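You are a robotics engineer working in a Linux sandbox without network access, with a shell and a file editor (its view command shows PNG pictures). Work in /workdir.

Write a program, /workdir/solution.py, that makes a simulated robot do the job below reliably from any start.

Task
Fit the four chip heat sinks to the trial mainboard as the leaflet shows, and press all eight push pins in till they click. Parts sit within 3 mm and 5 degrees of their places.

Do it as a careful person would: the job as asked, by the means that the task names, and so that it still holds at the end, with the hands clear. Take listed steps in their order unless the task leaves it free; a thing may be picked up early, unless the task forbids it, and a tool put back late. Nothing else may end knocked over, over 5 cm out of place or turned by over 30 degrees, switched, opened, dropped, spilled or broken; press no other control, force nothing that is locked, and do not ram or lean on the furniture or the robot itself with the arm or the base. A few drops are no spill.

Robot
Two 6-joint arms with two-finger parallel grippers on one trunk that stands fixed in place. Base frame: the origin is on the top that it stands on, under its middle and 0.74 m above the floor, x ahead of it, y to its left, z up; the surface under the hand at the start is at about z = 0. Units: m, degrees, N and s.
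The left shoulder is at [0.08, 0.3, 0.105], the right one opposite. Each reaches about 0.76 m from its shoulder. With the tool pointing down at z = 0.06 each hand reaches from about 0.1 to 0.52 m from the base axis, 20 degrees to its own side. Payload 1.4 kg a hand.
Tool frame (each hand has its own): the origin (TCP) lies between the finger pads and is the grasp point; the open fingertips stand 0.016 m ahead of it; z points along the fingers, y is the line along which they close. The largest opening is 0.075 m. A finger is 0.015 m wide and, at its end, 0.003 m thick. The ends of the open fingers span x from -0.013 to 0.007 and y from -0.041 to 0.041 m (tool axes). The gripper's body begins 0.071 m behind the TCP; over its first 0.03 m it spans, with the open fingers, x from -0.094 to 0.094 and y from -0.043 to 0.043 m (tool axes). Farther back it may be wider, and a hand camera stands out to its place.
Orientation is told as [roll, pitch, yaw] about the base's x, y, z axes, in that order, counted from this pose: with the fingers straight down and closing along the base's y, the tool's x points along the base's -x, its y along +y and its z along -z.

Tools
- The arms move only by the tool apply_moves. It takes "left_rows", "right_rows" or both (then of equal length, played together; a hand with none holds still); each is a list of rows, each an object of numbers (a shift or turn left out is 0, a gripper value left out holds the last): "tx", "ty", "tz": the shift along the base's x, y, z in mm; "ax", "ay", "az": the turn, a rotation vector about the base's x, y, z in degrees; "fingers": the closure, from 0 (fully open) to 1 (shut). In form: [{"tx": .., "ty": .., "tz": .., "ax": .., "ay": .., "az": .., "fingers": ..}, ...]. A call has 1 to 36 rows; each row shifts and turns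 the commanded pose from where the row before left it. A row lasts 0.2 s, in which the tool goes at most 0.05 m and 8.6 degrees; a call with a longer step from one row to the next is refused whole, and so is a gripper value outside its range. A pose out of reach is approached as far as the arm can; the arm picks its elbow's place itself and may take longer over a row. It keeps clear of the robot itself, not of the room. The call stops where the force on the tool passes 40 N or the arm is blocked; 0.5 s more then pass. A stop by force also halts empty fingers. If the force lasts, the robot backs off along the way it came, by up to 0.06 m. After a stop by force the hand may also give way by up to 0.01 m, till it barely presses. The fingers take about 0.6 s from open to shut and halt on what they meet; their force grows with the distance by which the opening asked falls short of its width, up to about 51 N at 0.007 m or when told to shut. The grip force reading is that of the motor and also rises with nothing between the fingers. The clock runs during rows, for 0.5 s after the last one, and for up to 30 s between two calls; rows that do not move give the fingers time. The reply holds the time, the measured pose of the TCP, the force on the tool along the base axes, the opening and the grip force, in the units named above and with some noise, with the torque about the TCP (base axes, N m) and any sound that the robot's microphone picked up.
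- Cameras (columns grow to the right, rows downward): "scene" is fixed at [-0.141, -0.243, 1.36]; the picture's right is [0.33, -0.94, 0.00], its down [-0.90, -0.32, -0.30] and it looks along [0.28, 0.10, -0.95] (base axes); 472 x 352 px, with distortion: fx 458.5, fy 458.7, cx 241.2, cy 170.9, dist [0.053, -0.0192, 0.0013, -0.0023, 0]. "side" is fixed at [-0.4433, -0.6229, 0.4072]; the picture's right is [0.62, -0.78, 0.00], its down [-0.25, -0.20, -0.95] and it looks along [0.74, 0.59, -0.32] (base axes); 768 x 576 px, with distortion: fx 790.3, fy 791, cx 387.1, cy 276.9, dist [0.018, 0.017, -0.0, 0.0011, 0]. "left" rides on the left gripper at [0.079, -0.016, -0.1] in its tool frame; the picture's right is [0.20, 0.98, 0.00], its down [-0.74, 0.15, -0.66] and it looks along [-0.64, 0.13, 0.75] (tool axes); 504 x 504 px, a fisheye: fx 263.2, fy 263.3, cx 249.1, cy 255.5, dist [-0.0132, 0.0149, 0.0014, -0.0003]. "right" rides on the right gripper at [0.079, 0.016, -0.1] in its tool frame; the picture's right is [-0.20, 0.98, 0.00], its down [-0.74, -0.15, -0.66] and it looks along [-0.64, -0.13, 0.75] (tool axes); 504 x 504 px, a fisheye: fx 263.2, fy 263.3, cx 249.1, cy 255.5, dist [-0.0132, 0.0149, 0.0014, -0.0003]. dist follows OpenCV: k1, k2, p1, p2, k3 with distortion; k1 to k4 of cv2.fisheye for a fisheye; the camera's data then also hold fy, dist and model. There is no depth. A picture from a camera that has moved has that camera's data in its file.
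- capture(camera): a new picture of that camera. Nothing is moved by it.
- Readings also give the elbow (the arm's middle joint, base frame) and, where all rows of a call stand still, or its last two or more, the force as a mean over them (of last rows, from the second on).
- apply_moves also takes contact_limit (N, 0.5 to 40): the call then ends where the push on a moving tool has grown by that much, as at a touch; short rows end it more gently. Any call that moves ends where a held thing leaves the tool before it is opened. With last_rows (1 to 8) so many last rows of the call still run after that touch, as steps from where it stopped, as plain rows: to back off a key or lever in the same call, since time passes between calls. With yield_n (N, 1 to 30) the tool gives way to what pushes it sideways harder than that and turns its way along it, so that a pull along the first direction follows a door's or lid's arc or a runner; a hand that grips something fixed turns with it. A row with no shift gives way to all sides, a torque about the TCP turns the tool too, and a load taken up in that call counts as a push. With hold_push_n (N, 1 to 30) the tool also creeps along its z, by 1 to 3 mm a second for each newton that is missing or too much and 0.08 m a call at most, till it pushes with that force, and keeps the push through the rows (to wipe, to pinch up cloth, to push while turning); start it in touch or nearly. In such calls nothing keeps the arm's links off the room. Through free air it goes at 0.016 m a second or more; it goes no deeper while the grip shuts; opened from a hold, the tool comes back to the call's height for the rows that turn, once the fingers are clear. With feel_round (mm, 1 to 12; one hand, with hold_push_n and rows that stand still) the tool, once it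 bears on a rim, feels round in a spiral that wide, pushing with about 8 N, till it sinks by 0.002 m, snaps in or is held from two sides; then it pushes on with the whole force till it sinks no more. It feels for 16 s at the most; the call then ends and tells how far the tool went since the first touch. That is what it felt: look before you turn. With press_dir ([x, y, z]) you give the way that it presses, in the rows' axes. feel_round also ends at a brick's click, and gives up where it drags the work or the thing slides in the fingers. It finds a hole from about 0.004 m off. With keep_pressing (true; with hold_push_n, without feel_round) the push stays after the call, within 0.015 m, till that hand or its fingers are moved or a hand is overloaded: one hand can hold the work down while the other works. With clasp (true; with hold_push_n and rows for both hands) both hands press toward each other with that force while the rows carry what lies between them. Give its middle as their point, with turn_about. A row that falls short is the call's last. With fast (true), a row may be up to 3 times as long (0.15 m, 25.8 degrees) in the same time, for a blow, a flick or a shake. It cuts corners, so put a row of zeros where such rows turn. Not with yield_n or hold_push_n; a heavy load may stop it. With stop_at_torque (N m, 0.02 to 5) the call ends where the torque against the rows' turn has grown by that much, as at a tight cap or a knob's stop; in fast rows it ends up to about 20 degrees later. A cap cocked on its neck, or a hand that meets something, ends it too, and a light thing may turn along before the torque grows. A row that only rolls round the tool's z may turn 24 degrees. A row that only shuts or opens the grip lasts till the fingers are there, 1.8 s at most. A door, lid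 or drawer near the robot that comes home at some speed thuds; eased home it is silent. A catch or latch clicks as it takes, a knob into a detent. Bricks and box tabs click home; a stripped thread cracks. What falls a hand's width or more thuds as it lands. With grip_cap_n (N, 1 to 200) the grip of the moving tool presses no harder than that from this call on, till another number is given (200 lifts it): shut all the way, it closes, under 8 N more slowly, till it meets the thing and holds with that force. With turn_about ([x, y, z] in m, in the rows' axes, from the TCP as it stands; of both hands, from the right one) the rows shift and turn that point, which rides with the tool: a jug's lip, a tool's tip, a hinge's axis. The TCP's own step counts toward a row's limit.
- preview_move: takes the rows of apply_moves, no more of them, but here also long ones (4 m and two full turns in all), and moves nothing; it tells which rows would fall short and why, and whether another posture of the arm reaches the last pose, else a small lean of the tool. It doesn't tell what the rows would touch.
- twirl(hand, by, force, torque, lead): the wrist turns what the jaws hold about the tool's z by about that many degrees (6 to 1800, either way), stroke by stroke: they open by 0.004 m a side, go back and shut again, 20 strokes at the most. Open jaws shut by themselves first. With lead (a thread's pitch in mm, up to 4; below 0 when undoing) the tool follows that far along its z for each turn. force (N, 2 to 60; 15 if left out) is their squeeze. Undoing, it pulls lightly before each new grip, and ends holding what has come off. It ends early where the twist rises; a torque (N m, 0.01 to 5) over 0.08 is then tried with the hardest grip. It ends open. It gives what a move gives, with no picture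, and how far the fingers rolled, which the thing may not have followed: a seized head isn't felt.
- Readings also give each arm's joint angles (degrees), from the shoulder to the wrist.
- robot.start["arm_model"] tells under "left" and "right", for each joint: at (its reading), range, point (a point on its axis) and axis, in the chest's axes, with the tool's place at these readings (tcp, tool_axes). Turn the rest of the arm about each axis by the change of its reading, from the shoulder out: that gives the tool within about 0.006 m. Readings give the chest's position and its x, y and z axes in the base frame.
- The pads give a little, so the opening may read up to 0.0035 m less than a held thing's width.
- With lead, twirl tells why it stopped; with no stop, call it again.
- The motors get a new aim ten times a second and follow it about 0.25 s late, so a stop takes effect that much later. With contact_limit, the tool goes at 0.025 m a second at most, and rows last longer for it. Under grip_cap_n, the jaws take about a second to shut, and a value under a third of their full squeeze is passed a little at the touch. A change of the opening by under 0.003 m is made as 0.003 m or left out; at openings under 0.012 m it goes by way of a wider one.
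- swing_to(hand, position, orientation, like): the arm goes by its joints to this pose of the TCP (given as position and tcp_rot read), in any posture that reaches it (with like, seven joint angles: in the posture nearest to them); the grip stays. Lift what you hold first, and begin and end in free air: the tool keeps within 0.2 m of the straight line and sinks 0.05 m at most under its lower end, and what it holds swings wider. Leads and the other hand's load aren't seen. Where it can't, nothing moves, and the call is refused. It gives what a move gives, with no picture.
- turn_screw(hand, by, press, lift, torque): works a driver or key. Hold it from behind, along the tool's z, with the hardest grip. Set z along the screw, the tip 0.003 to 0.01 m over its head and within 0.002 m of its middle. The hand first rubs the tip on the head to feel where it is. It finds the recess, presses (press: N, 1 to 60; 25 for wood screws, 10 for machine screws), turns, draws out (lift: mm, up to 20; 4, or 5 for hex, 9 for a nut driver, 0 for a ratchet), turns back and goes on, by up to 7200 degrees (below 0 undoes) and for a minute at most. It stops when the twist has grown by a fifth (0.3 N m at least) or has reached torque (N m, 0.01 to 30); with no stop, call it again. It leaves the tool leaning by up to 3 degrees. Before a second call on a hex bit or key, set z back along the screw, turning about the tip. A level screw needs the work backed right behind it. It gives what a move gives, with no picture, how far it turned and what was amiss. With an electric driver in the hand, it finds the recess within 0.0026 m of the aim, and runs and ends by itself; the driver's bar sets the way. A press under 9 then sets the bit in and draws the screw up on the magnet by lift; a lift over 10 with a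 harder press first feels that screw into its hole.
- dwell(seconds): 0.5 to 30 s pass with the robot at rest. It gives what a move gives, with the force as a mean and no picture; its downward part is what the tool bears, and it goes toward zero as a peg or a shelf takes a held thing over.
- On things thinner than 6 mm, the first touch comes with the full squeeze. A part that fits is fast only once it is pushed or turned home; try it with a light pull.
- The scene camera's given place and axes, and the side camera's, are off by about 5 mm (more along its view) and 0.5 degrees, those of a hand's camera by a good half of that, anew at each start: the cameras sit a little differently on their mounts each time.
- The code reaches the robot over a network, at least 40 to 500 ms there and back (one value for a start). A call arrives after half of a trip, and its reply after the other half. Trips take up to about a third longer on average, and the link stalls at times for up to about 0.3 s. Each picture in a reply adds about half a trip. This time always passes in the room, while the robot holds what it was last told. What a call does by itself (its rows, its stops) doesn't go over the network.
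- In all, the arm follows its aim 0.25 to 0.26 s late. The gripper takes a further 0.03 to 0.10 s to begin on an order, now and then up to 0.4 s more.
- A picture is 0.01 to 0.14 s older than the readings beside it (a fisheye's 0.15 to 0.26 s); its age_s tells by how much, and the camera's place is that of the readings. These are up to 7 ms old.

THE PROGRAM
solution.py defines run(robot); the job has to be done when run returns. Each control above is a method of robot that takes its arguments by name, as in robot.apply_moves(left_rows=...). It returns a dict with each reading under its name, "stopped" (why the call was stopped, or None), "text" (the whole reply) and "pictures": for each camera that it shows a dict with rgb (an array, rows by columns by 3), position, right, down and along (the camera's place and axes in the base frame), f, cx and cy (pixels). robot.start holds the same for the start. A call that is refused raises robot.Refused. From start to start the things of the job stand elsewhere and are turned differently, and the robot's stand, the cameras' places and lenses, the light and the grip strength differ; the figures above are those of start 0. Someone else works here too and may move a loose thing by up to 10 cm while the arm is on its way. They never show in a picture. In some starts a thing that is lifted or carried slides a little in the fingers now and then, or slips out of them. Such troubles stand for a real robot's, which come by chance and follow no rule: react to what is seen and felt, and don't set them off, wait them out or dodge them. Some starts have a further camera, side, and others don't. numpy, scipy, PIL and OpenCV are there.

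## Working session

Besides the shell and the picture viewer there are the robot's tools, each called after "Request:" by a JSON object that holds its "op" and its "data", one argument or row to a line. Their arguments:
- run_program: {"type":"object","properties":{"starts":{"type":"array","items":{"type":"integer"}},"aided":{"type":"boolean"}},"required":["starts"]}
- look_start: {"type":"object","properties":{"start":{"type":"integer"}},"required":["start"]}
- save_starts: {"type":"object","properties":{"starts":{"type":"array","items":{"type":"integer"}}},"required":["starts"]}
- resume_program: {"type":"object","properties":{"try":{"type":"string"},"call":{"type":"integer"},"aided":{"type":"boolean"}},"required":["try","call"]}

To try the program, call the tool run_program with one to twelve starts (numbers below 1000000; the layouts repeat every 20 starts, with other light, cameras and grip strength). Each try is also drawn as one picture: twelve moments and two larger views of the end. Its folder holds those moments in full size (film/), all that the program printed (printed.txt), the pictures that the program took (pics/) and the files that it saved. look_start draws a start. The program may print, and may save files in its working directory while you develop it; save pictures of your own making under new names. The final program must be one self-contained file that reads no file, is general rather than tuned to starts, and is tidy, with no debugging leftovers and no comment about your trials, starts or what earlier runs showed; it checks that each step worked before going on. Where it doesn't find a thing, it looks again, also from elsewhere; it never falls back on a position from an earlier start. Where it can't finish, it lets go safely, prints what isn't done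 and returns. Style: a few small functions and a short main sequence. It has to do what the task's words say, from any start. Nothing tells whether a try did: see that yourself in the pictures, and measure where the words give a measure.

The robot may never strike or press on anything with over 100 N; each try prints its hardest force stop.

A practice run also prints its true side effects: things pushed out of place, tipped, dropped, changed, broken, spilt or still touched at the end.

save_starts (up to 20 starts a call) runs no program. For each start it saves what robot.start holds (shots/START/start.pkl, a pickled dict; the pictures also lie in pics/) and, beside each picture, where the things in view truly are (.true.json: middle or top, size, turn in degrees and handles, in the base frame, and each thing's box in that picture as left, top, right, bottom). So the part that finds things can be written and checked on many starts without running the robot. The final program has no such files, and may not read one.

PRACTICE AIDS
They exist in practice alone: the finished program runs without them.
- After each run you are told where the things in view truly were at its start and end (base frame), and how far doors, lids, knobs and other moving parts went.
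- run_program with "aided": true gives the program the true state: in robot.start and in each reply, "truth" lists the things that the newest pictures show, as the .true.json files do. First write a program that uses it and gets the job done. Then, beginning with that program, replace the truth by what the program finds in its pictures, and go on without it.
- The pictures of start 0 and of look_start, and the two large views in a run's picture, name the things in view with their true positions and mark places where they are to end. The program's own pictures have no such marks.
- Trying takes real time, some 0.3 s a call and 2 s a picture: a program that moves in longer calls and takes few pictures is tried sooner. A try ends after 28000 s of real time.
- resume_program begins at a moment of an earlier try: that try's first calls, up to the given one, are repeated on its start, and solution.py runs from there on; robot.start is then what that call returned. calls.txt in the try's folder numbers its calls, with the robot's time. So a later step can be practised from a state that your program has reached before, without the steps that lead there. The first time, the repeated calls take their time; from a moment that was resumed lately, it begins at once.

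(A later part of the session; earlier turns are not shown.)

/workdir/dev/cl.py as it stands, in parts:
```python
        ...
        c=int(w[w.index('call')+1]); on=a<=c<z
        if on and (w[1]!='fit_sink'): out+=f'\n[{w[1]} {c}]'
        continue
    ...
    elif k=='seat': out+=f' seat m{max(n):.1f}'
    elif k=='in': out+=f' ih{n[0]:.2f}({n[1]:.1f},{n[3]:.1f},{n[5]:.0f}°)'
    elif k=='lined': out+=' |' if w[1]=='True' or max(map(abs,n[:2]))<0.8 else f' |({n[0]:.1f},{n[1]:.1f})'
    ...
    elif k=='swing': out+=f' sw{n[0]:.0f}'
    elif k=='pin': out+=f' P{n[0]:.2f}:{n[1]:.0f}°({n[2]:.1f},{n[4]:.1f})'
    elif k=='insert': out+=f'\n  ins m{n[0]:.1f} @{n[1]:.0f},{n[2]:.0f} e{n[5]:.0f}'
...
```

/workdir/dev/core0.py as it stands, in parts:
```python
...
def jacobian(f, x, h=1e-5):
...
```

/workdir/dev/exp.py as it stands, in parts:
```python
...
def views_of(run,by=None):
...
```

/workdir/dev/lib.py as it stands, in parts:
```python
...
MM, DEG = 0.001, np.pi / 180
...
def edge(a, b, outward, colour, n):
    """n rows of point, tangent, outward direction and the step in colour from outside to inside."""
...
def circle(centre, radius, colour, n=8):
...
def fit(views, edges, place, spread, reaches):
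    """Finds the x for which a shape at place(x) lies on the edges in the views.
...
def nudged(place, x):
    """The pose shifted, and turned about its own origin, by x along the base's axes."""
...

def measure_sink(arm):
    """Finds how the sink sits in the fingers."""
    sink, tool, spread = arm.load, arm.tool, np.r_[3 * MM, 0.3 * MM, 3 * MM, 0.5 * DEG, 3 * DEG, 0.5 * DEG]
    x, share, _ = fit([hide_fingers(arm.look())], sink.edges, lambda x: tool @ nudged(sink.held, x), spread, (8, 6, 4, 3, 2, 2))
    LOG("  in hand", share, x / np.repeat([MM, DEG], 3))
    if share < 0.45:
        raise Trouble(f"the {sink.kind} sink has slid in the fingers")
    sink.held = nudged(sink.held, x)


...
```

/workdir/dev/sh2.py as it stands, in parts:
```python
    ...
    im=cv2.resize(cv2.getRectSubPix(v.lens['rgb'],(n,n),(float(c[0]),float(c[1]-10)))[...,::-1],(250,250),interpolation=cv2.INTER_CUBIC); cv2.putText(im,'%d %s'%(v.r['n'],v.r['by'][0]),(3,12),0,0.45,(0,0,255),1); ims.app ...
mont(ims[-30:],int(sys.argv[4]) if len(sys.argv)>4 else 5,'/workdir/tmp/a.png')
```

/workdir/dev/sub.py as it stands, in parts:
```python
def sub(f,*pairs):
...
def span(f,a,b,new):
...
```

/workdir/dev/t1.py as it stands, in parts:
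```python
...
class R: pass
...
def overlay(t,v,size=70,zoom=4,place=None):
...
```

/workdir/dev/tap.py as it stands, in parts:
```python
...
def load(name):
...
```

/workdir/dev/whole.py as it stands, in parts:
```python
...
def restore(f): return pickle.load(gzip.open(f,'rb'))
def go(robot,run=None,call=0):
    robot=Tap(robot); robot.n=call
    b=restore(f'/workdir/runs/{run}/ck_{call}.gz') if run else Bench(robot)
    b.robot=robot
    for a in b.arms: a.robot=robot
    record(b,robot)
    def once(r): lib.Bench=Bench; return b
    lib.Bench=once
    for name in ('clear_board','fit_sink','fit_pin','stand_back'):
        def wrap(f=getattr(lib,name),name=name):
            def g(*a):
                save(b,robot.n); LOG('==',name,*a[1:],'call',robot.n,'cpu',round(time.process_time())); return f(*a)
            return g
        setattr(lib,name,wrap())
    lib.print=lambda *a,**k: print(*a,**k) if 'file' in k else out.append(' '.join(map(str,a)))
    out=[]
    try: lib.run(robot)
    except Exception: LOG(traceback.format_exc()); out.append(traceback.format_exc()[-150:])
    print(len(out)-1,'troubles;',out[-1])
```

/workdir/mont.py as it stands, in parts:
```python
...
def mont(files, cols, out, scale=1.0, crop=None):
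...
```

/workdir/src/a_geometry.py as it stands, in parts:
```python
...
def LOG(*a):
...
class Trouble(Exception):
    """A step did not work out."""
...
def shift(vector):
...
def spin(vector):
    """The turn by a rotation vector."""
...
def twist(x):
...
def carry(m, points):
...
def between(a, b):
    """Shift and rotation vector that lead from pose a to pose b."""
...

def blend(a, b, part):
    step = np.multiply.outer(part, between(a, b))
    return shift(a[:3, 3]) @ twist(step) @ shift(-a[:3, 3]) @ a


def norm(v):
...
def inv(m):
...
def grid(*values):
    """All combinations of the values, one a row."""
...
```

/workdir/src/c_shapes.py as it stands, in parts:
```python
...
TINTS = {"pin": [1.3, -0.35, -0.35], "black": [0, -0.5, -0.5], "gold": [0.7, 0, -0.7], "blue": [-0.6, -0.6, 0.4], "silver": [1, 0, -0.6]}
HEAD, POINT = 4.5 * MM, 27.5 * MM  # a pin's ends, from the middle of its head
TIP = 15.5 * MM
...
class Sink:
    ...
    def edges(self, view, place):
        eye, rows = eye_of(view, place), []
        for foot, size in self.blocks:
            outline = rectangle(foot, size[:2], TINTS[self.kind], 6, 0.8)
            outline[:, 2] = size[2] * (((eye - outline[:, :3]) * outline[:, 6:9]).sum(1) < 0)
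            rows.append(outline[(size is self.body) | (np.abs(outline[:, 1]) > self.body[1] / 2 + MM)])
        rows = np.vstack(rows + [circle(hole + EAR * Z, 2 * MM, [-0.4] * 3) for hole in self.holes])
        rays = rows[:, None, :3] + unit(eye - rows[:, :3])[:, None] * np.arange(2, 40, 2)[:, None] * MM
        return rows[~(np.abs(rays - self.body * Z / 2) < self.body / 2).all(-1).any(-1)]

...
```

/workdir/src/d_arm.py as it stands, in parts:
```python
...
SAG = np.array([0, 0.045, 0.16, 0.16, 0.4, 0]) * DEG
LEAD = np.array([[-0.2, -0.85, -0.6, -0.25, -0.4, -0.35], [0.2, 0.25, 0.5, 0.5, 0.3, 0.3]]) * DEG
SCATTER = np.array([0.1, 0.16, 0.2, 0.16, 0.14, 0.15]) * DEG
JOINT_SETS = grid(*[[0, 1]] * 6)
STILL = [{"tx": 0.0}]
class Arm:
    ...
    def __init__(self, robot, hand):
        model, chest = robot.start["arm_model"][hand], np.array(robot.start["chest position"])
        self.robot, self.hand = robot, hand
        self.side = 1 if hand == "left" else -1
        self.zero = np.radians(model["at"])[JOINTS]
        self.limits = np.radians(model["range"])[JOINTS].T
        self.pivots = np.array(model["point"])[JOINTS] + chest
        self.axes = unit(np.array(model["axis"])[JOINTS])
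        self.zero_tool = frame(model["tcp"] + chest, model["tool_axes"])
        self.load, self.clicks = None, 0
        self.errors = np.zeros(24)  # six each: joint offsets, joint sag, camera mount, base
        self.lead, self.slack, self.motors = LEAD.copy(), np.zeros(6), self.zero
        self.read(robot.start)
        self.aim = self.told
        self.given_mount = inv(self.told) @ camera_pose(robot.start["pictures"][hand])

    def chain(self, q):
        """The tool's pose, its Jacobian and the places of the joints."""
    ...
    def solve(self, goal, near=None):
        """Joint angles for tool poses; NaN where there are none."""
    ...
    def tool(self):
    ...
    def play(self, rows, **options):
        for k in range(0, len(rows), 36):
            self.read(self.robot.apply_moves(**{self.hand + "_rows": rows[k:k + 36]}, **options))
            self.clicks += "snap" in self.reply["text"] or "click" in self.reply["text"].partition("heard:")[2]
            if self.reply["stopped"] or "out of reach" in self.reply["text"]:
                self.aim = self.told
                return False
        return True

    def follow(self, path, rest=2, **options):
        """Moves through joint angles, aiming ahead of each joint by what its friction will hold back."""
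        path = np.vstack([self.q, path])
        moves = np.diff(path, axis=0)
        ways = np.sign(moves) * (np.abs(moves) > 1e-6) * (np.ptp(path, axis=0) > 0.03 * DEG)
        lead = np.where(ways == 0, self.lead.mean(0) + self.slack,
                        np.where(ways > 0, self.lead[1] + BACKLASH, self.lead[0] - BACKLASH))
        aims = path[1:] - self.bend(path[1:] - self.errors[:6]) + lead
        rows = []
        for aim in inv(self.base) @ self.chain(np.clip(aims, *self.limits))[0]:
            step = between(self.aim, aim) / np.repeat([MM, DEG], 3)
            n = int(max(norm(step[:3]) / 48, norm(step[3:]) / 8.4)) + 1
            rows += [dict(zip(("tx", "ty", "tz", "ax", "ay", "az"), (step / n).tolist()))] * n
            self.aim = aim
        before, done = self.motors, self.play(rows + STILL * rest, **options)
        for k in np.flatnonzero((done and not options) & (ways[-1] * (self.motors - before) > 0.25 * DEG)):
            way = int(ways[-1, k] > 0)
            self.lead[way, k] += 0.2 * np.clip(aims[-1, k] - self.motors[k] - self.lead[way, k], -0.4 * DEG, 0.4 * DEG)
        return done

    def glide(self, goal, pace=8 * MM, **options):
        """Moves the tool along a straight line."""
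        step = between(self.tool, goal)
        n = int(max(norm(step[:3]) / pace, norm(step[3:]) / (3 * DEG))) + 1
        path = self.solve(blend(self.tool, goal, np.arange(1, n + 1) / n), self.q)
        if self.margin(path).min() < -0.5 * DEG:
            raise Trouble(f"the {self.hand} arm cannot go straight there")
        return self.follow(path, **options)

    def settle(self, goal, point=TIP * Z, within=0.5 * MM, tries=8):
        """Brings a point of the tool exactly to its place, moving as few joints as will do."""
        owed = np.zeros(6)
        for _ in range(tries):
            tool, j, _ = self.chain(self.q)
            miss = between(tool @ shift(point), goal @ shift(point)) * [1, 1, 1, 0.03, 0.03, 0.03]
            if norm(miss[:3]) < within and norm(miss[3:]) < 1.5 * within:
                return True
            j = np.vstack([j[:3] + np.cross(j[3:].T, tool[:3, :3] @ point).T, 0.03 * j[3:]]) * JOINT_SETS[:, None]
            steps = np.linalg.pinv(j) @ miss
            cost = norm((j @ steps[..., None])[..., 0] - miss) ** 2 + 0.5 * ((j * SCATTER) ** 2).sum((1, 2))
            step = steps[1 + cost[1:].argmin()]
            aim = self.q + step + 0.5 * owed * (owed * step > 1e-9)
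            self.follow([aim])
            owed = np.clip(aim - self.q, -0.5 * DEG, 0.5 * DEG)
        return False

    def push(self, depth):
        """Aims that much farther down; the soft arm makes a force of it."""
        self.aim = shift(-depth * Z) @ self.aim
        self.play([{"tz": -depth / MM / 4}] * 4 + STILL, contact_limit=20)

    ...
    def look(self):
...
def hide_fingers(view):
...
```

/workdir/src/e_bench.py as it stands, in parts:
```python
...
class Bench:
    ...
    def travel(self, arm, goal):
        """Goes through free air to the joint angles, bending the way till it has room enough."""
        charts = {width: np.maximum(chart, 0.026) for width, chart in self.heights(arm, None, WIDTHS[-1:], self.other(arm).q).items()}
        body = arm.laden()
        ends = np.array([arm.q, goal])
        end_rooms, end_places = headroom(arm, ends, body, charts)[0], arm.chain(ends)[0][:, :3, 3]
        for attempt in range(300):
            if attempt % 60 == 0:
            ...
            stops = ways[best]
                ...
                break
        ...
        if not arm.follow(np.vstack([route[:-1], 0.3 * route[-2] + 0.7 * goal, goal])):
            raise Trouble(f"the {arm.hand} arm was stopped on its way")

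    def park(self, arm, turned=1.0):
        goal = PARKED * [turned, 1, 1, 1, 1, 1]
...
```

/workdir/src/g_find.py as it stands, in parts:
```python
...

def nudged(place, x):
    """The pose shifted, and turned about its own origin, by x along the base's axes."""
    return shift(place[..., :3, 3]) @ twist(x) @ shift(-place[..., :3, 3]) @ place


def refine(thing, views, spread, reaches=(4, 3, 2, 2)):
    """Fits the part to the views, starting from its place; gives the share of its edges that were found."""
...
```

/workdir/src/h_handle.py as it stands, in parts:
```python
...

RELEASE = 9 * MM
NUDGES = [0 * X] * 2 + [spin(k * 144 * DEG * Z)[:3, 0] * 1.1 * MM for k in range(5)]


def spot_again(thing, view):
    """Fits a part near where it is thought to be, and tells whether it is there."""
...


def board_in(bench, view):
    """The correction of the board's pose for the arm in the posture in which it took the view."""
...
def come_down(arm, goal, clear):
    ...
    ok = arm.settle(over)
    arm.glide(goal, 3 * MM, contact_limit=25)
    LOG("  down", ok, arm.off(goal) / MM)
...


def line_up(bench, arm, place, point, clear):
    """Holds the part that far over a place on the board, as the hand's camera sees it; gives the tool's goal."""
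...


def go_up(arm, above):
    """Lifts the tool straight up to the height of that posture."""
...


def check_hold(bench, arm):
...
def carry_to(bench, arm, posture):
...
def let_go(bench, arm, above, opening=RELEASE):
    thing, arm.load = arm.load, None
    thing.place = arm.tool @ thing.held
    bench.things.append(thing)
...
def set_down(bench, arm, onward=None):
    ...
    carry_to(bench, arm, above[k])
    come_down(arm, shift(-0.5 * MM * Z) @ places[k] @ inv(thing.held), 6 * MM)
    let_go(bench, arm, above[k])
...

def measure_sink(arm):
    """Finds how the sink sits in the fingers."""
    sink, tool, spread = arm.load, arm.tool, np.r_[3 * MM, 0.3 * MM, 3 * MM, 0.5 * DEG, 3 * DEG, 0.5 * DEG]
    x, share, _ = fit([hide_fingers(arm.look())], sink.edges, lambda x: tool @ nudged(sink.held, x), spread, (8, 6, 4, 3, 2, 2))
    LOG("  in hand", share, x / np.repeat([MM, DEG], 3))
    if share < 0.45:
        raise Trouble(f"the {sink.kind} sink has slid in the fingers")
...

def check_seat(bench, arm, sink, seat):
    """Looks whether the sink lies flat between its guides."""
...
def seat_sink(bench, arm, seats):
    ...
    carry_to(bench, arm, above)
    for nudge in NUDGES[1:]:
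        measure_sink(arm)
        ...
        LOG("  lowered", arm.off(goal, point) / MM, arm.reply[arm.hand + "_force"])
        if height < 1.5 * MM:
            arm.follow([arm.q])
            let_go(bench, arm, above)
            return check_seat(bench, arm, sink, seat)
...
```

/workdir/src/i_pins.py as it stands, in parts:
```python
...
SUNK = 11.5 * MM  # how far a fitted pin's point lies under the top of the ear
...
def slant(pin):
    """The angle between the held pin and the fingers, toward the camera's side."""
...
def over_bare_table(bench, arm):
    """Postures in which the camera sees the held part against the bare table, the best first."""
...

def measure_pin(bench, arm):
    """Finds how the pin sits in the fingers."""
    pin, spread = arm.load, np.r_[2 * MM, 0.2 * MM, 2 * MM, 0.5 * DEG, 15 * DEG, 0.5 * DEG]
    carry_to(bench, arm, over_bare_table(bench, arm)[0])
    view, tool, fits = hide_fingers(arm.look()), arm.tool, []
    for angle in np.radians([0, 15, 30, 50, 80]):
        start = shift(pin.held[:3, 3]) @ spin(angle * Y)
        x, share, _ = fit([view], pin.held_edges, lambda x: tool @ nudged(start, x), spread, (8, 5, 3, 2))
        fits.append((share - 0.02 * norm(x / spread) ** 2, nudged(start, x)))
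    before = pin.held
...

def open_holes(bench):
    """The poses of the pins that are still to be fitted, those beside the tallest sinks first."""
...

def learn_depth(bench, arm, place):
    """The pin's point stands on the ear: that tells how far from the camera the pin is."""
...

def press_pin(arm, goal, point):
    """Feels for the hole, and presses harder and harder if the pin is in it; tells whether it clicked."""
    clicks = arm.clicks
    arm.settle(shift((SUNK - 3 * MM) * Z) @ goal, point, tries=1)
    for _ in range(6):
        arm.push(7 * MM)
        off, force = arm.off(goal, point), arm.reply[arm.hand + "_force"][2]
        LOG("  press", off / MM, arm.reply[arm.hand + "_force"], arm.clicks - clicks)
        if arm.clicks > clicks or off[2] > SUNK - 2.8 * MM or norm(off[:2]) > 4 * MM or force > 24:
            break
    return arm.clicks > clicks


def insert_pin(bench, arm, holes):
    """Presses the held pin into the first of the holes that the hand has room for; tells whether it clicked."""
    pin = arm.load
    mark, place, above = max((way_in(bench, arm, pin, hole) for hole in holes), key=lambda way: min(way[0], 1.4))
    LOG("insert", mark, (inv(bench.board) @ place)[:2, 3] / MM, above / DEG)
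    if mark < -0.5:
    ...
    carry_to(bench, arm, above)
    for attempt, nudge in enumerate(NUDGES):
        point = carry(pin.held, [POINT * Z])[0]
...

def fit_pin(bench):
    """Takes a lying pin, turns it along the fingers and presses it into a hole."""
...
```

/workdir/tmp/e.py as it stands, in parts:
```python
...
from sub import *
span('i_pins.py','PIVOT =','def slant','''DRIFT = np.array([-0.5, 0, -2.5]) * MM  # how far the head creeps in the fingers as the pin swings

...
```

```bash
cd /workdir && awk '$1>=1140 && $1<=1158' runs/036_start0/tap.txt | cut -c1-140 | sed "s/apply_moves//; s/'//g"; awk '$1>=1214 && $1<=1228' runs/036_start0/tap.txt | cut -c1-140| sed "s/apply_moves//; s/'//g"; grep -c "lined True" runs/036_start*/log.txt;  grep -c "lined False" runs/036_start*/log.txt; python - <<'E'
import sys; sys.path.insert(0,'/workdir/dev')
from whole import *
for c in (308,686,1109,1464):
    b=restore(f'/workdir/runs/036_start0/ck_{c}.gz')
    for a in b.arms: print(c,a.hand[0],(a.lead/DEG).ravel())
E
```

```text
1140  {left_rows: 13} None [0.3216, 0.095, 0.1586] [-2.0, 0.1, -1.4] 0.0598 0.1 [stops so far: 1, the hardest at 40 N]
1141  {left_rows: 19} None [0.1363, 0.5758, 0.1942] [1.2, 0.5, -0.5] 0.0598 0.1 [stops so far: 1, the hardest at 40 N]
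1142  {right_rows: 11} None [0.2245, 0.0718, 0.0898] [-0.4, -2.7, -1.1] 0.0085 50.8 [stops so far: 1, the hardest at 40 N]
1143 capture {camera: right} None None None None None 
1144  {right_rows: 29} None [0.3034, 0.056, 0.0808] [-2.3, -3.2, -0.5] 0.0085 50.6 [stops so far: 1, the hardest at 40 N]
1145  {right_rows: 5} None [0.2975, 0.0562, 0.0565] [0.4, -0.1, 1.9] 0.0085 51.0 [stops so far: 1, the hardest at 40 N]
1146 capture {camera: right} None None None None None 
1147  {right_rows: 3} None [0.2989, 0.0591, 0.0568] [0.5, 2.2, 1.1] 0.0085 51.1 [stops so far: 1, the hardest at 40 N]
1148  {right_rows: 3} None [0.2988, 0.0604, 0.0567] [1.2, 3.1, 1.0] 0.0085 51.2 [stops so far: 1, the hardest at 40 N]
1149  {right_rows: 3} None [0.2986, 0.0585, 0.0568] [1.2, 3.5, -0.7] 0.0085 51.0 [stops so far: 1, the hardest at 40 N]
1150  {right_rows: 3} None [0.3, 0.06, 0.0574] [1.9, 3.7, 0.9] 0.0085 51.3 [stops so far: 1, the hardest at 40 N]
1151  {right_rows: 3} None [0.2991, 0.0587, 0.0573] [1.3, 4.2, 0.8] 0.0085 51.0 [stops so far: 1, the hardest at 40 N]
1152  {right_rows: 3} None [0.3, 0.0581, 0.0571] [1.1, 2.6, 0.6] 0.0085 50.8 [stops so far: 1, the hardest at 40 N]
1153  {right_rows: 3} None [0.2994, 0.0594, 0.0579] [1.5, 3.2, 0.7] 0.0085 51.5 [stops so far: 1, the hardest at 40 N]
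1154  {right_rows: 3} None [0.2996, 0.0565, 0.0577] [0.6, 1.4, -0.3] 0.0085 51.7 [stops so far: 1, the hardest at 40 N]
1155  {right_rows: 3} None [0.3002, 0.0605, 0.0553] [-0.8, -0.9, 1.2] 0.0085 51.0 [stops so far: 1, the hardest at 40 N]
1156  {right_rows: 5, contact_limit: 20} None [0.2997, 0.0593, 0.0528] [-1.3, -1.1, 5.4] 0.0085 51.1 [stops so far: 1, the h
1157  {right_rows: 5, contact_limit: 20} None [0.2996, 0.0594, 0.0502] [-0.3, -0.7, 9.2] 0.0085 50.6 [stops so far: 1, the h
1158  {right_rows: 5, contact_limit: 20} None [0.2994, 0.0592, 0.0486] [-1.8, 1.1, 11.6] 0.0085 50.8 [stops so far: 1, the h
1214  {left_rows: 27} None [0.1396, 0.5762, 0.1953] [0.7, 1.6, 1.1] 0.0126 0.0 [stops so far: 1, the hardest at 40 N]
1215  {right_rows: 2, grip_cap_n: 200} None [0.1452, -0.5922, 0.2018] [0.5, -0.3, -0.6] 0.0196 0.0 [stops so far: 1, the har
1216  {right_rows: 36} None [0.3395, -0.2119, 0.0957] [-0.4, -0.9, 1.0] 0.0196 0.1 [stops so far: 1, the hardest at 40 N]
1217  {right_rows: 22} None [0.1509, -0.0295, 0.0418] [0.4, 1.5, 0.5] 0.0196 0.1 [stops so far: 1, the hardest at 40 N]
1218 capture {camera: right} None None None None None 
1219  {right_rows: 5} None [0.1534, -0.0254, 0.0231] [1.0, 0.2, 1.2] 0.0196 0.2 [stops so far: 1, the hardest at 40 N]
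1220  {right_rows: 3} None [0.1541, -0.0247, 0.0237] [-0.4, 0.3, -1.6] 0.0196 0.1 [stops so far: 1, the hardest at 40 N]
1221  {right_rows: 3} None [0.155, -0.0236, 0.0251] [-0.1, 0.8, -0.4] 0.0196 0.0 [stops so far: 1, the hardest at 40 N]
1222  {right_rows: 3} None [0.1551, -0.0232, 0.0269] [-1.0, 1.4, -1.8] 0.0196 0.1 [stops so far: 1, the hardest at 40 N]
1223  {right_rows: 3} None [0.1553, -0.0233, 0.027] [-0.9, 1.0, -0.9] 0.0196 0.1 [stops so far: 1, the hardest at 40 N]
1224  {right_rows: 3} None [0.1558, -0.0229, 0.027] [1.0, 0.5, -0.9] 0.0196 0.0 [stops so far: 1, the hardest at 40 N]
1225  {right_rows: 3} None [0.1541, -0.022, 0.0276] [0.5, 1.6, -1.1] 0.0196 0.0 [stops so far: 1, the hardest at 40 N]
1226  {right_rows: 3} None [0.1549, -0.0229, 0.0274] [0.7, -0.5, -0.8] 0.0196 0.2 [stops so far: 1, the hardest at 40 N]
1227  {right_rows: 3} None [0.1552, -0.0228, 0.0274] [-0.8, 1.8, -1.3] 0.0196 0.1 [stops so far: 1, the hardest at 40 N]
1228  {right_rows: 5, contact_limit: 25} None [0.1528, -0.0248, 0.0202] [0.1, -0.9, 5.0] 0.0195 0.0 [stops so far: 1, the ha
runs/036_start0/log.txt:30
runs/036_start7/log.txt:11
runs/036_start0/log.txt:32
runs/036_start7/log.txt:16
308 l [-0.28 -0.8  -0.81 -0.23 -0.45 -0.39  0.31  0.47  0.4   0.59  0.32  0.36]
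308 r [-0.32 -0.59 -0.73 -0.03 -0.4  -0.44  0.13  0.7   0.05  0.61  0.25  0.39]
686 l [-0.33 -0.62 -0.77 -0.17 -0.49 -0.47  0.23  0.4   0.33  0.53  0.22  0.35]
686 r [-0.25 -0.96 -1.88  0.48 -0.55 -0.47  0.05  0.64 -0.19  2.25  0.24  0.48]
1109 l [-0.44 -0.67 -0.63 -0.12 -0.63 -0.47  0.19  0.42  0.34  0.49  0.06  0.15]
1109 r [-0.11 -1.08 -3.04  2.63 -0.45 -0.17  0.39  0.31 -1.12  3.45  0.46  0.45]
1464 l [-0.33 -0.56 -0.73  0.35 -0.87 -0.12  0.35  0.23  0.06  0.78  0.05  0.48]
1464 r [ 0.34 -0.88 -3.14  2.7  -0.05  0.01  0.82 -0.24 -1.75  3.49  0.67  0.6 ]
```

```bash
cd /workdir && for r in 036_start0 036_start7; do grep -v "None .*\] [0-9.-]* [0-9.-]* \[\]$\|capture\|\['stops so far[^']*'\]$" runs/$r/tap.txt | grep -v "\['heard: snap'\(, 'stops so far[^']*'\)*\]$" | cut -c1-520| sed "s/apply_moves//; s/'//g"; done; awk '$1>=660 && $1<=678' runs/036_start0/tap.txt | cut -c1-130| sed "s/apply_moves//; s/'//g"
```

```text
673  {right_rows: 2, grip_cap_n: 200} stopped in row 2 (right hand): the force on the tool passed its limit at 40 N (the readings are from after the stop); the commanded pose is now the measured one [0.1574, -0.02, 0.0211] [0.3, 0.3, 1.5] 0.0175 0.0 [stops so far: 1, the hardest at 40 N, stopped in row 2 (right hand): the force on the tool passed its limit at 40 N (the readings are from after the stop); the commanded pose is now the measured one]
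660  {right_rows: 23} None [0.1521, -0.0272, 0.0407] [1.3, 2.5, 0.7] 0.0085 51.2 []
661  {right_rows: 5} None [0.1556, -0.027, 0.0229] [-3.2, -2.9, 9.5] 0.0085 51.3 []
662  {right_rows: 3} None [0.156, -0.0262, 0.024] [-0.9, 0.8, 4.8] 0.0085 51.3 []
663  {right_rows: 3} None [0.1553, -0.0253, 0.0238] [-0.7, -0.1, 6.9] 0.0085 51.0 []
664  {right_rows: 3} None [0.155, -0.0249, 0.0237] [-0.1, 0.3, 6.0] 0.0085 51.0 []
665  {right_rows: 3} None [0.1549, -0.0249, 0.0233] [-0.7, -0.7, 6.1] 0.0085 51.3 []
666  {right_rows: 3} None [0.1563, -0.0248, 0.0228] [-1.4, -2.6, 4.0] 0.0085 51.3 []
667  {right_rows: 3} None [0.1564, -0.0236, 0.0238] [-0.6, 1.5, 3.5] 0.0085 50.7 []
668  {right_rows: 3} None [0.1555, -0.0228, 0.0235] [0.2, -0.4, 4.9] 0.0085 51.2 []
669  {right_rows: 3} None [0.1556, -0.0227, 0.0234] [-0.7, -0.9, 5.7] 0.0085 50.5 []
670  {right_rows: 4, contact_limit: 25} None [0.1574, -0.0227, 0.0225] [-3.7, -5.1, 8.7] 0.0085 50.5 []
671  {right_rows: 3} None [0.1571, -0.0223, 0.0224] [-1.8, -2.7, 11.0] 0.0085 50.6 []
672  {right_rows: 3} None [0.1572, -0.0219, 0.0221] [-3.7, -3.5, 10.8] 0.0085 51.1 []
673  {right_rows: 2, grip_cap_n: 200} stopped in row 2 (right hand): the force on the tool passed its limit at 40 N
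674  {right_rows: 6} None [0.1594, -0.0207, 0.0566] [-0.3, 0.8, -0.7] 0.0175 0.1 [stops so far: 1, the hardest at 40
675  {right_rows: 36} None [0.3305, -0.4245, 0.154] [-0.8, 0.7, -2.1] 0.0175 0.0 [stops so far: 1, the hardest at 40
676  {right_rows: 22} None [0.1413, -0.5908, 0.2075] [0.9, 0.1, -1.4] 0.0175 0.2 [stops so far: 1, the hardest at 40
677  {left_rows: 2, grip_cap_n: 200} None [0.1364, 0.5755, 0.197] [-0.6, -0.3, 0.2] 0.0153 0.0 [stops so far: 1, t
678  {left_rows: 27} None [0.1788, 0.002, 0.0904] [0.2, 0.3, 0.7] 0.0153 0.0 [stops so far: 1, the hardest at 40 N]
```

```bash
cd /workdir && (sed -n '1,/stand_back/p' runs/036_start0/log.txt; sed -n '1,/stand_back/p' runs/036_start7/log.txt) | grep "^  down\|^pick\|^set" | sed 's/  */ /g' | awk '/^pick|^set/{printf "\n%s %s %s:",$1,$2,$3;next}{sub(/down/,"");printf "%s",$0}' | cut -c1-130; echo;  (sed -n '1,/stand_back/p' runs/036_start0/log.txt; sed -n '1,/stand_back/p' runs/036_start7/log.txt) | grep "lined False" | sed 's/  */ /g; s/lined False//' | tr '\n' ' '
```

```text
pick pin right:  True [-0.41 -0.78 0.95]  [-0.36 -0.53 0.76] [-0.6, -1.1, 1.7]
set down 3.645:  True [-0.11 -0.91 1.12]  [-0.11 -0.91 1.09] [0.9, -4.0, 0.5]
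pick pin right:  False [-0.36 -0.48 1.34]  [1.85 1.38 2.07] [-1.6, -1.0, 0.2]
set down 3.292:  False [ 0.72 -1.88 -0.24]  [ 1.36 -1.76 -0.01] [-2.6, -0.2, 1.0]
pick black left:  False [0.47 0.54 0.65]  [0.47 0.54 0.65] [0.4, 0.3, 1.2]
pick gold right:  False [-1.08 -1.75 1.35]  [0.16 1.29 1.98] [-0.9, -1.4, -1.1]
pick blue left:  True [-0.12 -0.12 -0.22]  [-0.12 -0.12 -0.22] [0.3, 0.4, 0.5]
pick silver right:  True [-0.43 0.27 0.12]  [-0.43 0.27 0.12] [-0.8, 0.4, 1.2]
pick pin left:  False [0.37 1.25 0.46]  [0.47 0.3 0.28] [0.6, 0.7, 0.6]
pick pin right:  True [ 0.46 -0.02 -0.38]  [ 0.46 -0.02 -0.38] [0.9, -1.3, 1.2]
pick pin right:  False [-0.81 -0.5 0.39]  [-0.56 -0.55 0.41] [2.2, 0.6, 1.7]
set down 3.645:  True [ 0.5 -0.48 -0.51]  [ 0.5 -0.48 -0.51] [1.1, -2.0, 3.7]
pick black left:  True [-1.33 0.46 -0.93]  [-0.25 0.2 0.1 ] [0.5, -1.6, -1.2]
pick gold left:  True [-0.99 -0.36 -1.24]  [-0.04 -0.33 0.18] [0.4, 0.6, -0.4]
pick blue left:  True [-1.57 -0.18 0.36]  [0.29 0.19 0.3 ] [1.3, 2.1, -1.5]
set down 2.865:  False [ 0.14 -0.64 3.9 ]  [ 0. -0.33 3.43] [-0.1, 2.1, 2.7]
pick blue left:  True [-0.57 -0.4 -1.04]  [ 0.21 -0.12 -0.25] [0.7, -0.8, -2.0]
pick blue left:  True [-0.08 0.41 -0.21]  [-0.08 0.41 -0.21] [0.2, 0.4, 1.6]
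pick silver left:

  [-0.27 0.39 7.13]   [-0.16 0.18 13.2 ]   [-0.2 0.08 13.3 ]   [-1.33 -0.92 13.53]   [-0.66 -0.47 12.07]   [ 0.37 0.12 12.76]   [ 0.64 0.49 13.26]   [ 1.04 0.53 13.36]   [ 0.24 -0.04 12.96]   [ 0.02 -0.23 12.26]   [ 2.49 2.48 13.6 ] 
```

```bash
cd /workdir && cat > dev/t10.py <<'E'
import sys; sys.path+=['/workdir/dev']
from t1 import *; from exp import *
ims=[]
for run in sys.argv[1:]:
  for v in views_of('runs/'+run,'measure_sink'):
    s=v.r['load']; tool=v.r['tool']; hide_fingers(v); spread=np.r_[3*MM,.3*MM,3*MM,.5*DEG,3*DEG,.5*DEG]; R=[]
    for d in grid([-2.5*MM,0,2.5*MM],[0],[-2.5*MM,0,2.5*MM],[0],[-4*DEG,0,4*DEG],[0]):
        st=nudged(s.held,d); x,sh,_=fit([v],s.edges,lambda x:tool@nudged(st,x),spread,(5,4,3,2,2)); R.append((sh,between(s.held,nudged(st,x))/np.repeat([MM,DEG],3),nudged(st,x)))
    R.sort(key=lambda r:-r[0]); print(s.kind,v.hand if hasattr(v,'hand') else '',' '.join('%.2f(%.1f %.1f %.0f)'%(r[0],r[1][0],r[1][2],r[1][4]) for r in R[:12:2]))
    ims.append(overlay(s,v,200,2,tool@R[0][2]))
mont(ims[:12],4,'tmp/a.png')
E
python dev/t10.py 036_start0 036_start7
```

```text
black  0.71(-1.7 1.6 -2) 0.68(-1.5 1.4 -2) 0.68(-1.4 1.3 -2) 0.68(-1.5 1.5 -2) 0.68(-1.2 1.0 -1) 0.68(-1.3 1.1 -2)
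black  0.74(-2.6 1.8 2) 0.74(-2.7 1.9 2) 0.74(-2.1 1.2 3) 0.71(-2.9 2.0 2) 0.66(-3.0 2.3 1) 0.56(-1.1 0.7 -0)
black  0.67(-0.3 -2.1 -4) 0.64(-0.2 -2.3 -3) 0.64(-0.3 -2.2 -4) 0.64(-0.2 -2.2 -4) 0.63(-0.0 -2.0 -3) 0.61(0.2 -2.3 -2)
black  0.71(0.1 0.5 1) 0.71(-0.3 0.9 0) 0.71(0.3 0.2 2) 0.71(0.6 -0.2 2) 0.68(-0.5 1.1 -0) 0.68(-0.4 1.0 0)
gold  0.68(-1.1 0.9 -2) 0.68(-1.1 0.8 -1) 0.66(-0.6 0.3 -1) 0.63(-1.0 0.8 -2) 0.63(-0.8 0.6 -2) 0.63(-0.6 0.3 -2)
blue  0.86(-0.5 -0.4 -0) 0.85(-0.6 -0.4 -1) 0.85(-0.6 -0.4 -1) 0.85(-0.5 -0.4 -0) 0.85(-0.5 -0.5 -0) 0.85(-0.5 -0.5 -0)
silver  0.65(-0.0 -0.7 -0) 0.62(-0.1 -0.6 -0) 0.62(-0.8 0.0 -0) 0.62(-0.0 -0.8 -0) 0.62(0.2 -1.1 0) 0.62(0.1 -0.9 -0)
black  0.79(1.3 -0.2 -1) 0.79(1.2 -0.1 -1) 0.79(1.7 -0.7 0) 0.79(1.7 -0.6 -0) 0.79(1.5 -0.4 -0) 0.79(1.6 -0.6 -0)
gold  0.84(-0.1 -0.8 0) 0.84(0.3 -1.2 1) 0.84(0.0 -0.9 1) 0.82(-0.7 -0.1 -1) 0.82(-0.6 -0.3 -1) 0.82(0.2 -1.2 1)
blue  0.78(-0.2 3.2 -4) 0.78(-0.1 3.2 -4) 0.78(-0.1 3.2 -4) 0.77(-0.2 3.2 -4) 0.72(2.6 -1.2 -0) 0.64(2.3 -1.0 2)
blue  0.84(0.1 0.1 -9) 0.83(0.1 0.2 -9) 0.83(0.1 0.1 -9) 0.83(0.1 0.2 -9) 0.83(0.1 0.2 -9) 0.83(0.2 0.1 -8)
blue  0.86(0.0 -1.1 -4) 0.86(0.1 -1.2 -4) 0.84(0.1 -1.3 -4) 0.84(0.0 -1.1 -4) 0.84(0.1 -1.2 -4) 0.82(0.2 -1.3 -4)
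silver  0.72(-1.1 -1.8 1) 0.72(-1.1 -1.8 1) 0.70(-1.1 -1.7 1) 0.70(-1.0 -1.9 1) 0.70(-0.9 -2.1 1) 0.68(-1.0 -1.8 1)
```

View /workdir/tmp/a.png

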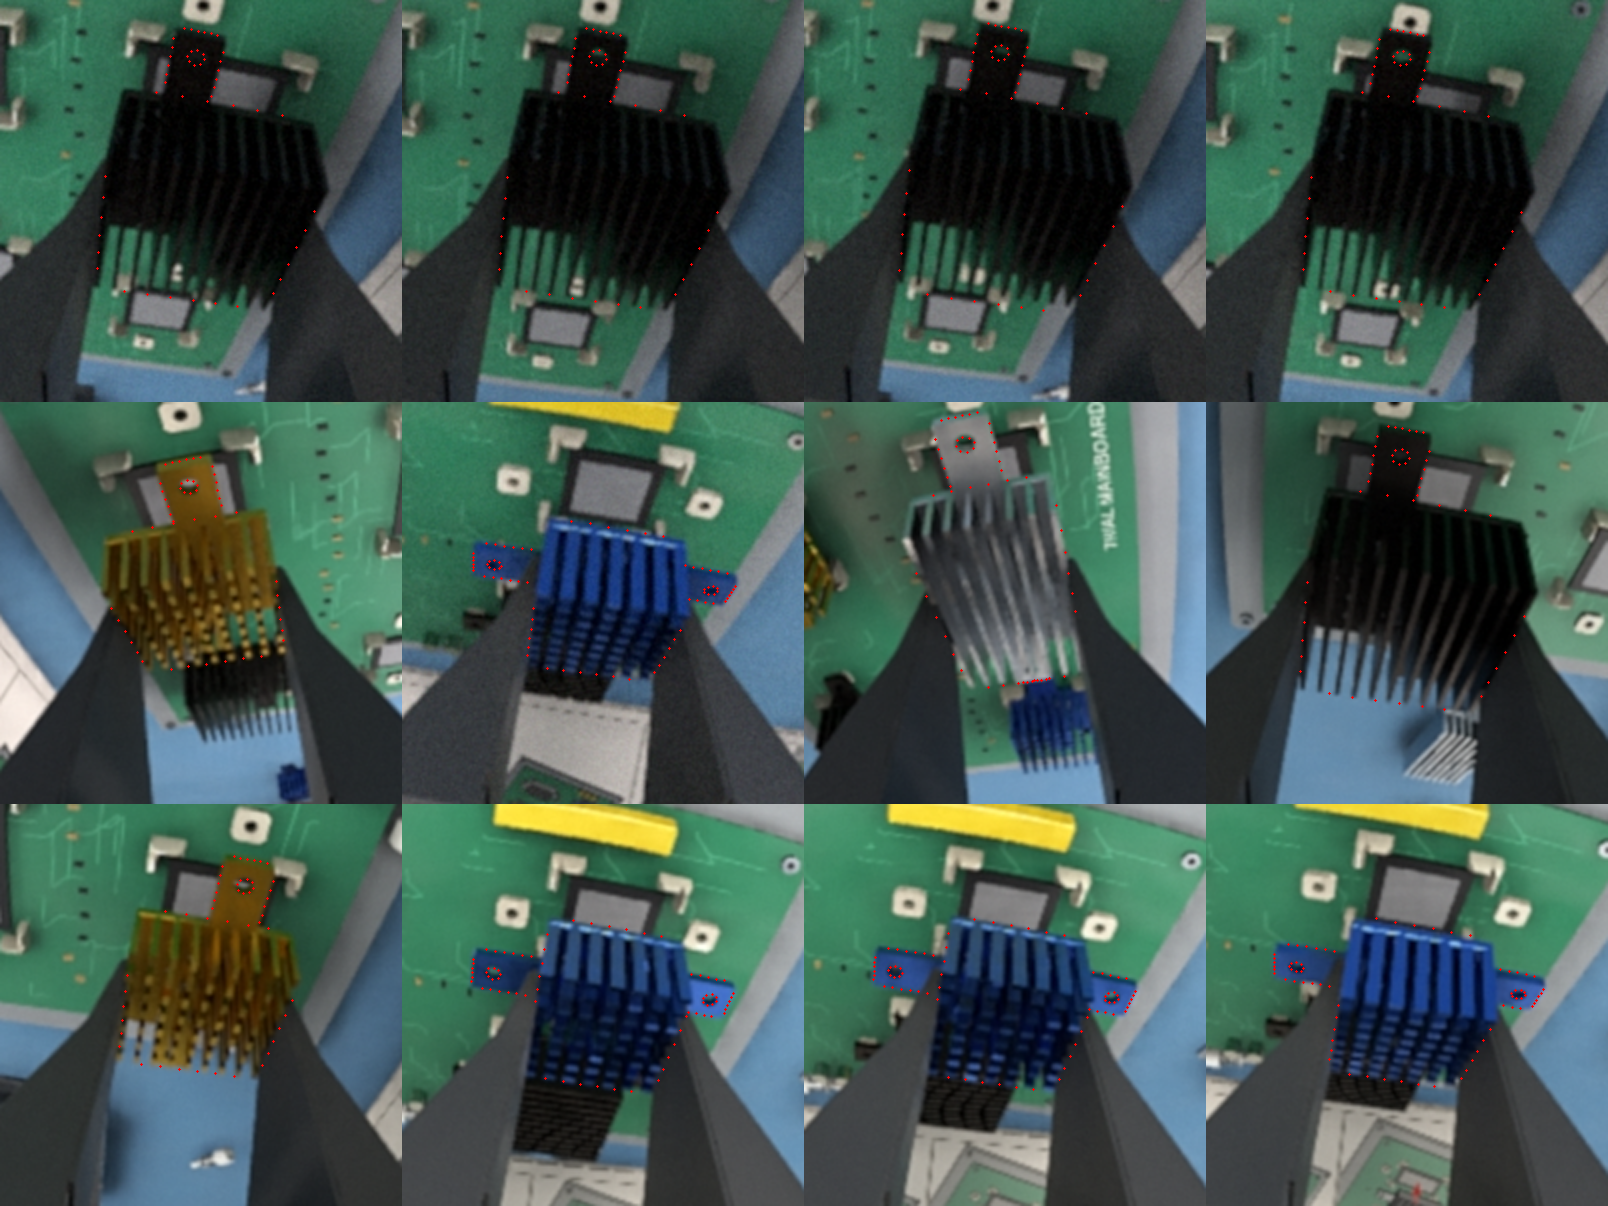

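```bash
cd /workdir && python - <<'E'
import sys; sys.path.insert(0,'dev')
from sub import *
sub('c_shapes.py',
('''        rows = np.vstack(rows + [circle(hole''','''        for corner in grid([-0.5, 0.5], [-0.5, 0.5], [0]) * self.body:
            away = np.sign(corner) * ((eye - corner) * corner < 0)
            if norm(away) == 1:
                rows.append(edge(corner, corner + self.body * Z, away, TINTS[self.kind], 6))
        rows = np.vstack(rows + [circle(hole'''))
sub('d_arm.py',
('JOINT_SETS =','GIVE = 1 / np.array([80, 80, 80, 10, 10, 10]) + SAG  # of the joints, per newton metre\nJOINT_SETS ='),
('self.load, self.clicks = None, 0','self.load, self.clicks, self.aim_known = None, 0, True'),
('''                self.aim = self.told
                return False''','''                self.aim, self.aim_known = self.told, False
                return False'''),
('''(done and not options) &''','''(self.aim_known and not options) &'''),
('''        return done

    def glide''','''        self.lead = np.clip(self.lead, LEAD - 0.4 * DEG, LEAD + 0.4 * DEG)
        return done

    def find_aim(self, q):
        """After a stop, what a free move falls short of q shows where the robot's own aim lies."""
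        if not self.aim_known:
            self.aim, self.aim_known = nudged(self.aim, between(self.chain(q)[0], self.tool)), True
            self.follow([q])

    def glide'''),
('''    def settle(self, goal, point=TIP * Z, within=0.5 * MM, tries=8):
        """Brings a point of the tool exactly to its place, moving as few joints as will do."""
        owed = np.zeros(6)''','''    def jacobian(self, q, point):
        tool, j, _ = self.chain(q)
        return np.vstack([j[:3] + np.cross(j[3:].T, tool[:3, :3] @ point).T, j[3:]])

    def settle(self, goal, point=TIP * Z, within=0.45 * MM, tries=8):
        """Brings a point of the tool exactly over its place, moving as few joints as will do."""
        owed, weights = np.zeros(6), np.array([1, 1, 0.3, 0.025, 0.025, 0.025])'''),
('''            tool, j, _ = self.chain(self.q)
            miss = between(tool @ shift(point), goal @ shift(point)) * [1, 1, 1, 0.03, 0.03, 0.03]''',
'''            miss = between(self.tool @ shift(point), goal @ shift(point)) * weights'''),
('''            j = np.vstack([j[:3] + np.cross(j[3:].T, tool[:3, :3] @ point).T, 0.03 * j[3:]]) * JOINT_SETS[:, None]''',
'''            j = weights[:, None] * self.jacobian(self.q, point) * JOINT_SETS[:, None]'''))
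span('d_arm.py','    def push','    def off','''    def press(self, goal, point, force):
        """Aims each soft joint so far beyond the pose that a point of the tool presses straight down."""
        q = self.solve(goal, self.q)
        if np.isnan(q).any():
            raise Trouble(f"the {self.hand} arm cannot press there")
        self.follow([q - force * GIVE * self.jacobian(q, point)[2]], contact_limit=25)

''')
sub('g_find.py',('''def nudged(place, x):
    """The pose shifted, and turned about its own origin, by x along the base's axes."""
    return shift(place[..., :3, 3]) @ twist(x) @ shift(-place[..., :3, 3]) @ place


''',''))
sub('a_geometry.py',('''def blend(a, b, part):
    step = np.multiply.outer(part, between(a, b))
    return shift(a[:3, 3]) @ twist(step) @ shift(-a[:3, 3]) @ a
''','''def nudged(place, x):
    """The pose shifted, and turned about its own origin, by x along the base's axes."""
    return shift(place[..., :3, 3]) @ twist(x) @ shift(-place[..., :3, 3]) @ place
'''))
sub('d_arm.py',('blend(self.tool, goal, np.arange(1, n + 1) / n)','nudged(self.tool, np.linspace(step / n, step, n))'))
sub('e_bench.py',('''was stopped on its way")
''','''was stopped on its way")
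        arm.find_aim(goal)
'''))
span('h_handle.py','RELEASE =','def spot_again','''RELEASE = 9 * MM
NUDGES = np.c_[[0, 1.3, -1.3, 0, 0, 2.4, -2.4], [0, 0, 0, 1.2, -1.2, 0, 0], [0] * 7] * MM  # round a hole that was missed


''')
span('h_handle.py','    arm.glide(goal, 3 * MM, contact_limit=25)','def line_up','''    arm.glide(shift(-1.3 * MM * Z) @ goal, 3 * MM, contact_limit=25)
    LOG("  down", ok)
    LOG("  down", arm.off(goal) / MM, arm.reply[arm.hand + "_force"])


''')
span('h_handle.py','def line_up','def go_up','''def aim_at(bench, arm, place, clear):
    """Holds the part that far over a place on the board and looks; gives the tool's pose for that place."""
    goal = place @ inv(arm.load.held)
    arm.glide(shift(clear * Z) @ goal)
    return board_in(bench, hide_fingers(arm.look())) @ goal


def measure(arm, edges, guesses, spread, doubt):
    """Finds how the part sits in the fingers, from several guesses; doubt holds against far changes."""
    view, tool, before, fits = hide_fingers(arm.look()), arm.tool, arm.load.held, []
    for guess in guesses:
        x, share, _ = fit([view], edges, lambda x: tool @ nudged(guess, x), spread, (7, 5, 3, 2, 2))
        change = norm(between(before, nudged(guess, x)) / spread)
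        fits.append((share - doubt * min(change, 4), share, nudged(guess, x)))
    _, share, held = max(fits, key=lambda found: found[0])
    LOG("  in hand", share, between(before, held) / np.repeat([MM, DEG], 3))
    if share < 0.45:
        raise Trouble(f"the {arm.load.kind} part is not seen well in the fingers")
    arm.load.held = held


''')
sub('h_handle.py',('''    thing, arm.load = arm.load, None
''','''    arm.follow([arm.q], rest=1)
    thing, arm.load = arm.load, None
'''),('shift(-0.5 * MM * Z) @ places[k] @ inv(thing.held)','places[k] @ inv(thing.held)'))
span('h_handle.py','def measure_sink','def check_seat','''def measure_sink(arm):
    guesses = nudged(arm.load.held, grid([-3 * MM, 0, 3 * MM], [0], [-3 * MM, 0, 3 * MM], [0], [-7 * DEG, 0, 7 * DEG], [0]))
    measure(arm, arm.load.edges, guesses, np.r_[1.5 * MM, 0.3 * MM, 1.2 * MM, 0.5 * DEG, 1.2 * DEG, 0.5 * DEG], 0.025)


''')
span('h_handle.py','    for nudge in NUDGES[1:]','        if height <','''    for nudge in NUDGES[[0, 0, 1, 2, 3, 4]]:
        measure_sink(arm)
        point = sink.held[:3, 3]
        goal = shift(nudge) @ aim_at(bench, arm, seat, 11 * MM)
        ok = arm.settle(shift(8 * MM * Z) @ goal, point)
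        LOG("  lined", ok, arm.off(goal, point) / MM)
        arm.settle(goal, point, tries=1)
        arm.press(goal, point, 6)
        height = arm.off(goal, point)[2]
        LOG("  lowered", arm.off(goal, point) / MM, arm.reply[arm.hand + "_force"])
''')
sub('h_handle.py',('''            arm.follow([arm.q])
''',''))
span('i_pins.py','def measure_pin','def open_holes','''def measure_pin(bench, arm):
    pin = arm.load
    carry_to(bench, arm, over_bare_table(bench, arm)[0])
    guesses = shift(pin.held[:3, 3]) @ spin(np.outer(np.radians([-15, 0, 15, 30, 50, 80]), Y))
    measure(arm, pin.held_edges, guesses, np.r_[1.5 * MM, 0.2 * MM, 1.5 * MM, 0.5 * DEG, 15 * DEG, 0.5 * DEG], 0.02)
    LOG("  pin", 0, slant(pin) / DEG, pin.held[:3, 3] / MM)


''')
span('i_pins.py','def learn_depth','def insert_pin','''def press_pin(arm, goal, point):
    """Feels for the hole, and presses the harder the deeper the pin is in; tells whether it found the hole."""
    clicks = arm.clicks
    ok = arm.settle(shift((SUNK + 2.5 * MM) * Z) @ goal, point)
    LOG("  lined", ok, arm.off(goal, point) / MM)
    arm.settle(shift((SUNK - 3 * MM) * Z) @ goal, point, tries=1)
    for force, highest in zip([2, 7, 11, 15, 19, 23], np.array([10, 7.5, 7, 7, 7, 7]) * MM):
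        arm.press(shift(BARB * Z) @ goal, point, force)
        off = arm.off(goal, point)
        LOG("  press", off / MM, arm.reply[arm.hand + "_force"], arm.clicks - clicks, between(goal, arm.tool)[3:] / DEG)
        if arm.clicks > clicks or norm(off[:2]) > 4 * MM:
            break
        if off[2] > highest:
            return False
    return True


''')
span('i_pins.py','    for attempt, nudge in enum','def fit_pin','''    point, clicks = carry(pin.held, [POINT * Z])[0], arm.clicks
    goal = aim_at(bench, arm, place, SUNK + 5 * MM)
    for nudge in NUDGES:
        found = press_pin(arm, shift(place[:3, :3] @ nudge) @ goal, point)
        if arm.clicks > clicks:
            let_go(bench, arm, above, 4.5 * MM)
            pin.place, pin.fitted = place, True
            return True
        arm.glide(shift((SUNK + 3 * MM - arm.off(goal, point)[2]) * Z) @ arm.tool)
        check_hold(bench, arm)
        if found:
            break
    go_up(arm, above)
    return False


''')
sub('i_pins.py',('DRIFT =','BARB = 5 * MM  # how far above its place a pin stands until it clicks\nDRIFT ='))
sub('/workdir/dev/whole.py',("    for a in b.arms: a.robot=robot\n    record","    for a in b.arms: a.robot=robot; a.__dict__.setdefault('aim_known',True)\n    record"))
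sub('/workdir/dev/cl.py',("f' P{n[0]:.2f}:{n[1]","f' P{n[1]"),("(w[1]!='fit_sink')","(w[1]!='fit_sink')"),
("f' ih{n[0]:.2f}({n[1]:.1f},{n[3]:.1f},{n[5]:.0f}°)'","f' ih{n[0]:.2f}'+(f'({n[1]:.1f},{n[3]:.1f},{n[5]:.0f}°)' if 'sw' not in out[-7:] else '')"))
E
./build.sh; cat > solution.py <<'E'
import sys; sys.path.insert(0,'/workdir/dev')
import whole
def run(robot): whole.go(robot,'036_start0',378)
E
```

```text
(no output)
```

Request:
{"op": "resume_program", "data": {
  "try": "036_start0",
  "call": 378
}}

```text
start 0: the program ran to its end; ended at 779 s after 4 calls; force stops 0; side effects: none; picture: runs/040_start0/film.png
truly, at the start (base frame, m): chip heat sink middle [0.396, 0.153, 0.013], turned 8.0 degrees; chip heat sink middle [0.203, 0.183, 0.009], turned -162.0 degrees; chip heat sink middle [0.372, 0.257, 0.012], turned -73.0 degrees; chip heat sink middle [0.184, 0.016, 0.008], turned 129.0 degrees; push pin middle [0.3, -0.411, 0.004], turned 80.0 degrees; push pin middle [0.268, -0.121, 0.011], turned -170.0 degrees; push pin middle [0.173, -0.417, 0.004], turned 114.0 degrees; push pin middle [0.219, -0.079, 0.004], turned -164.0 degrees; push pin middle [0.452, -0.029, 0.011], turned -84.0 degrees; push pin middle [0.479, -0.202, 0.004], turned -40.0 degrees; push pin middle [0.272, -0.221, 0.004], turned -63.0 degrees; push pin middle [0.157, -0.091, 0.004], turned -47.0 degrees; carton middle [0.48, 0.475, 0.045], turned 0.0 degrees; carton middle [0.48, -0.555, 0.045], turned 0.0 degrees; trial mainboard leaflet middle [0.607, 0.068, 0.133], turned -95.0 degrees; carton middle [0.48, 0.705, 0.045], turned 0.0 degrees
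truly, at the end (base frame, m): chip heat sink middle [0.4, 0.008, 0.026], turned -90.0 degrees; chip heat sink middle [0.402, -0.11, 0.022], turned -90.0 degrees; chip heat sink middle [0.318, 0.014, 0.025], turned -90.0 degrees; chip heat sink middle [0.32, -0.104, 0.021], turned 90.0 degrees; push pin middle [0.3, -0.411, 0.004], turned 80.0 degrees; push pin middle [0.104, 0.058, 0.004], turned -174.0 degrees; push pin middle [0.173, -0.417, 0.004], turned 114.0 degrees; push pin middle [0.391, 0.046, 0.021], turned -173.0 degrees; push pin middle [0.117, -0.101, 0.004], turned -61.0 degrees; push pin middle [0.479, -0.202, 0.004], turned -40.0 degrees; push pin middle [0.272, -0.221, 0.004], turned -63.0 degrees; push pin middle [0.157, -0.091, 0.004], turned -47.0 degrees; carton middle [0.48, 0.475, 0.045], turned 0.0 degrees; carton middle [0.48, 0.705, 0.045], turned 0.0 degrees; carton middle [0.48, -0.555, 0.045], turned 0.0 degrees; fin pack middle [0.285, 0.925, 0.01], turned -90.0 degrees
0 troubles; dump(r,open('rec.pkl','ab')); return v
    ~~~~~~~~~~~^^^^^^^^^^^^^^^^^^^^^^^^
AttributeError: Can't get local object 'Tap.__getattr__.<locals>.call'
```

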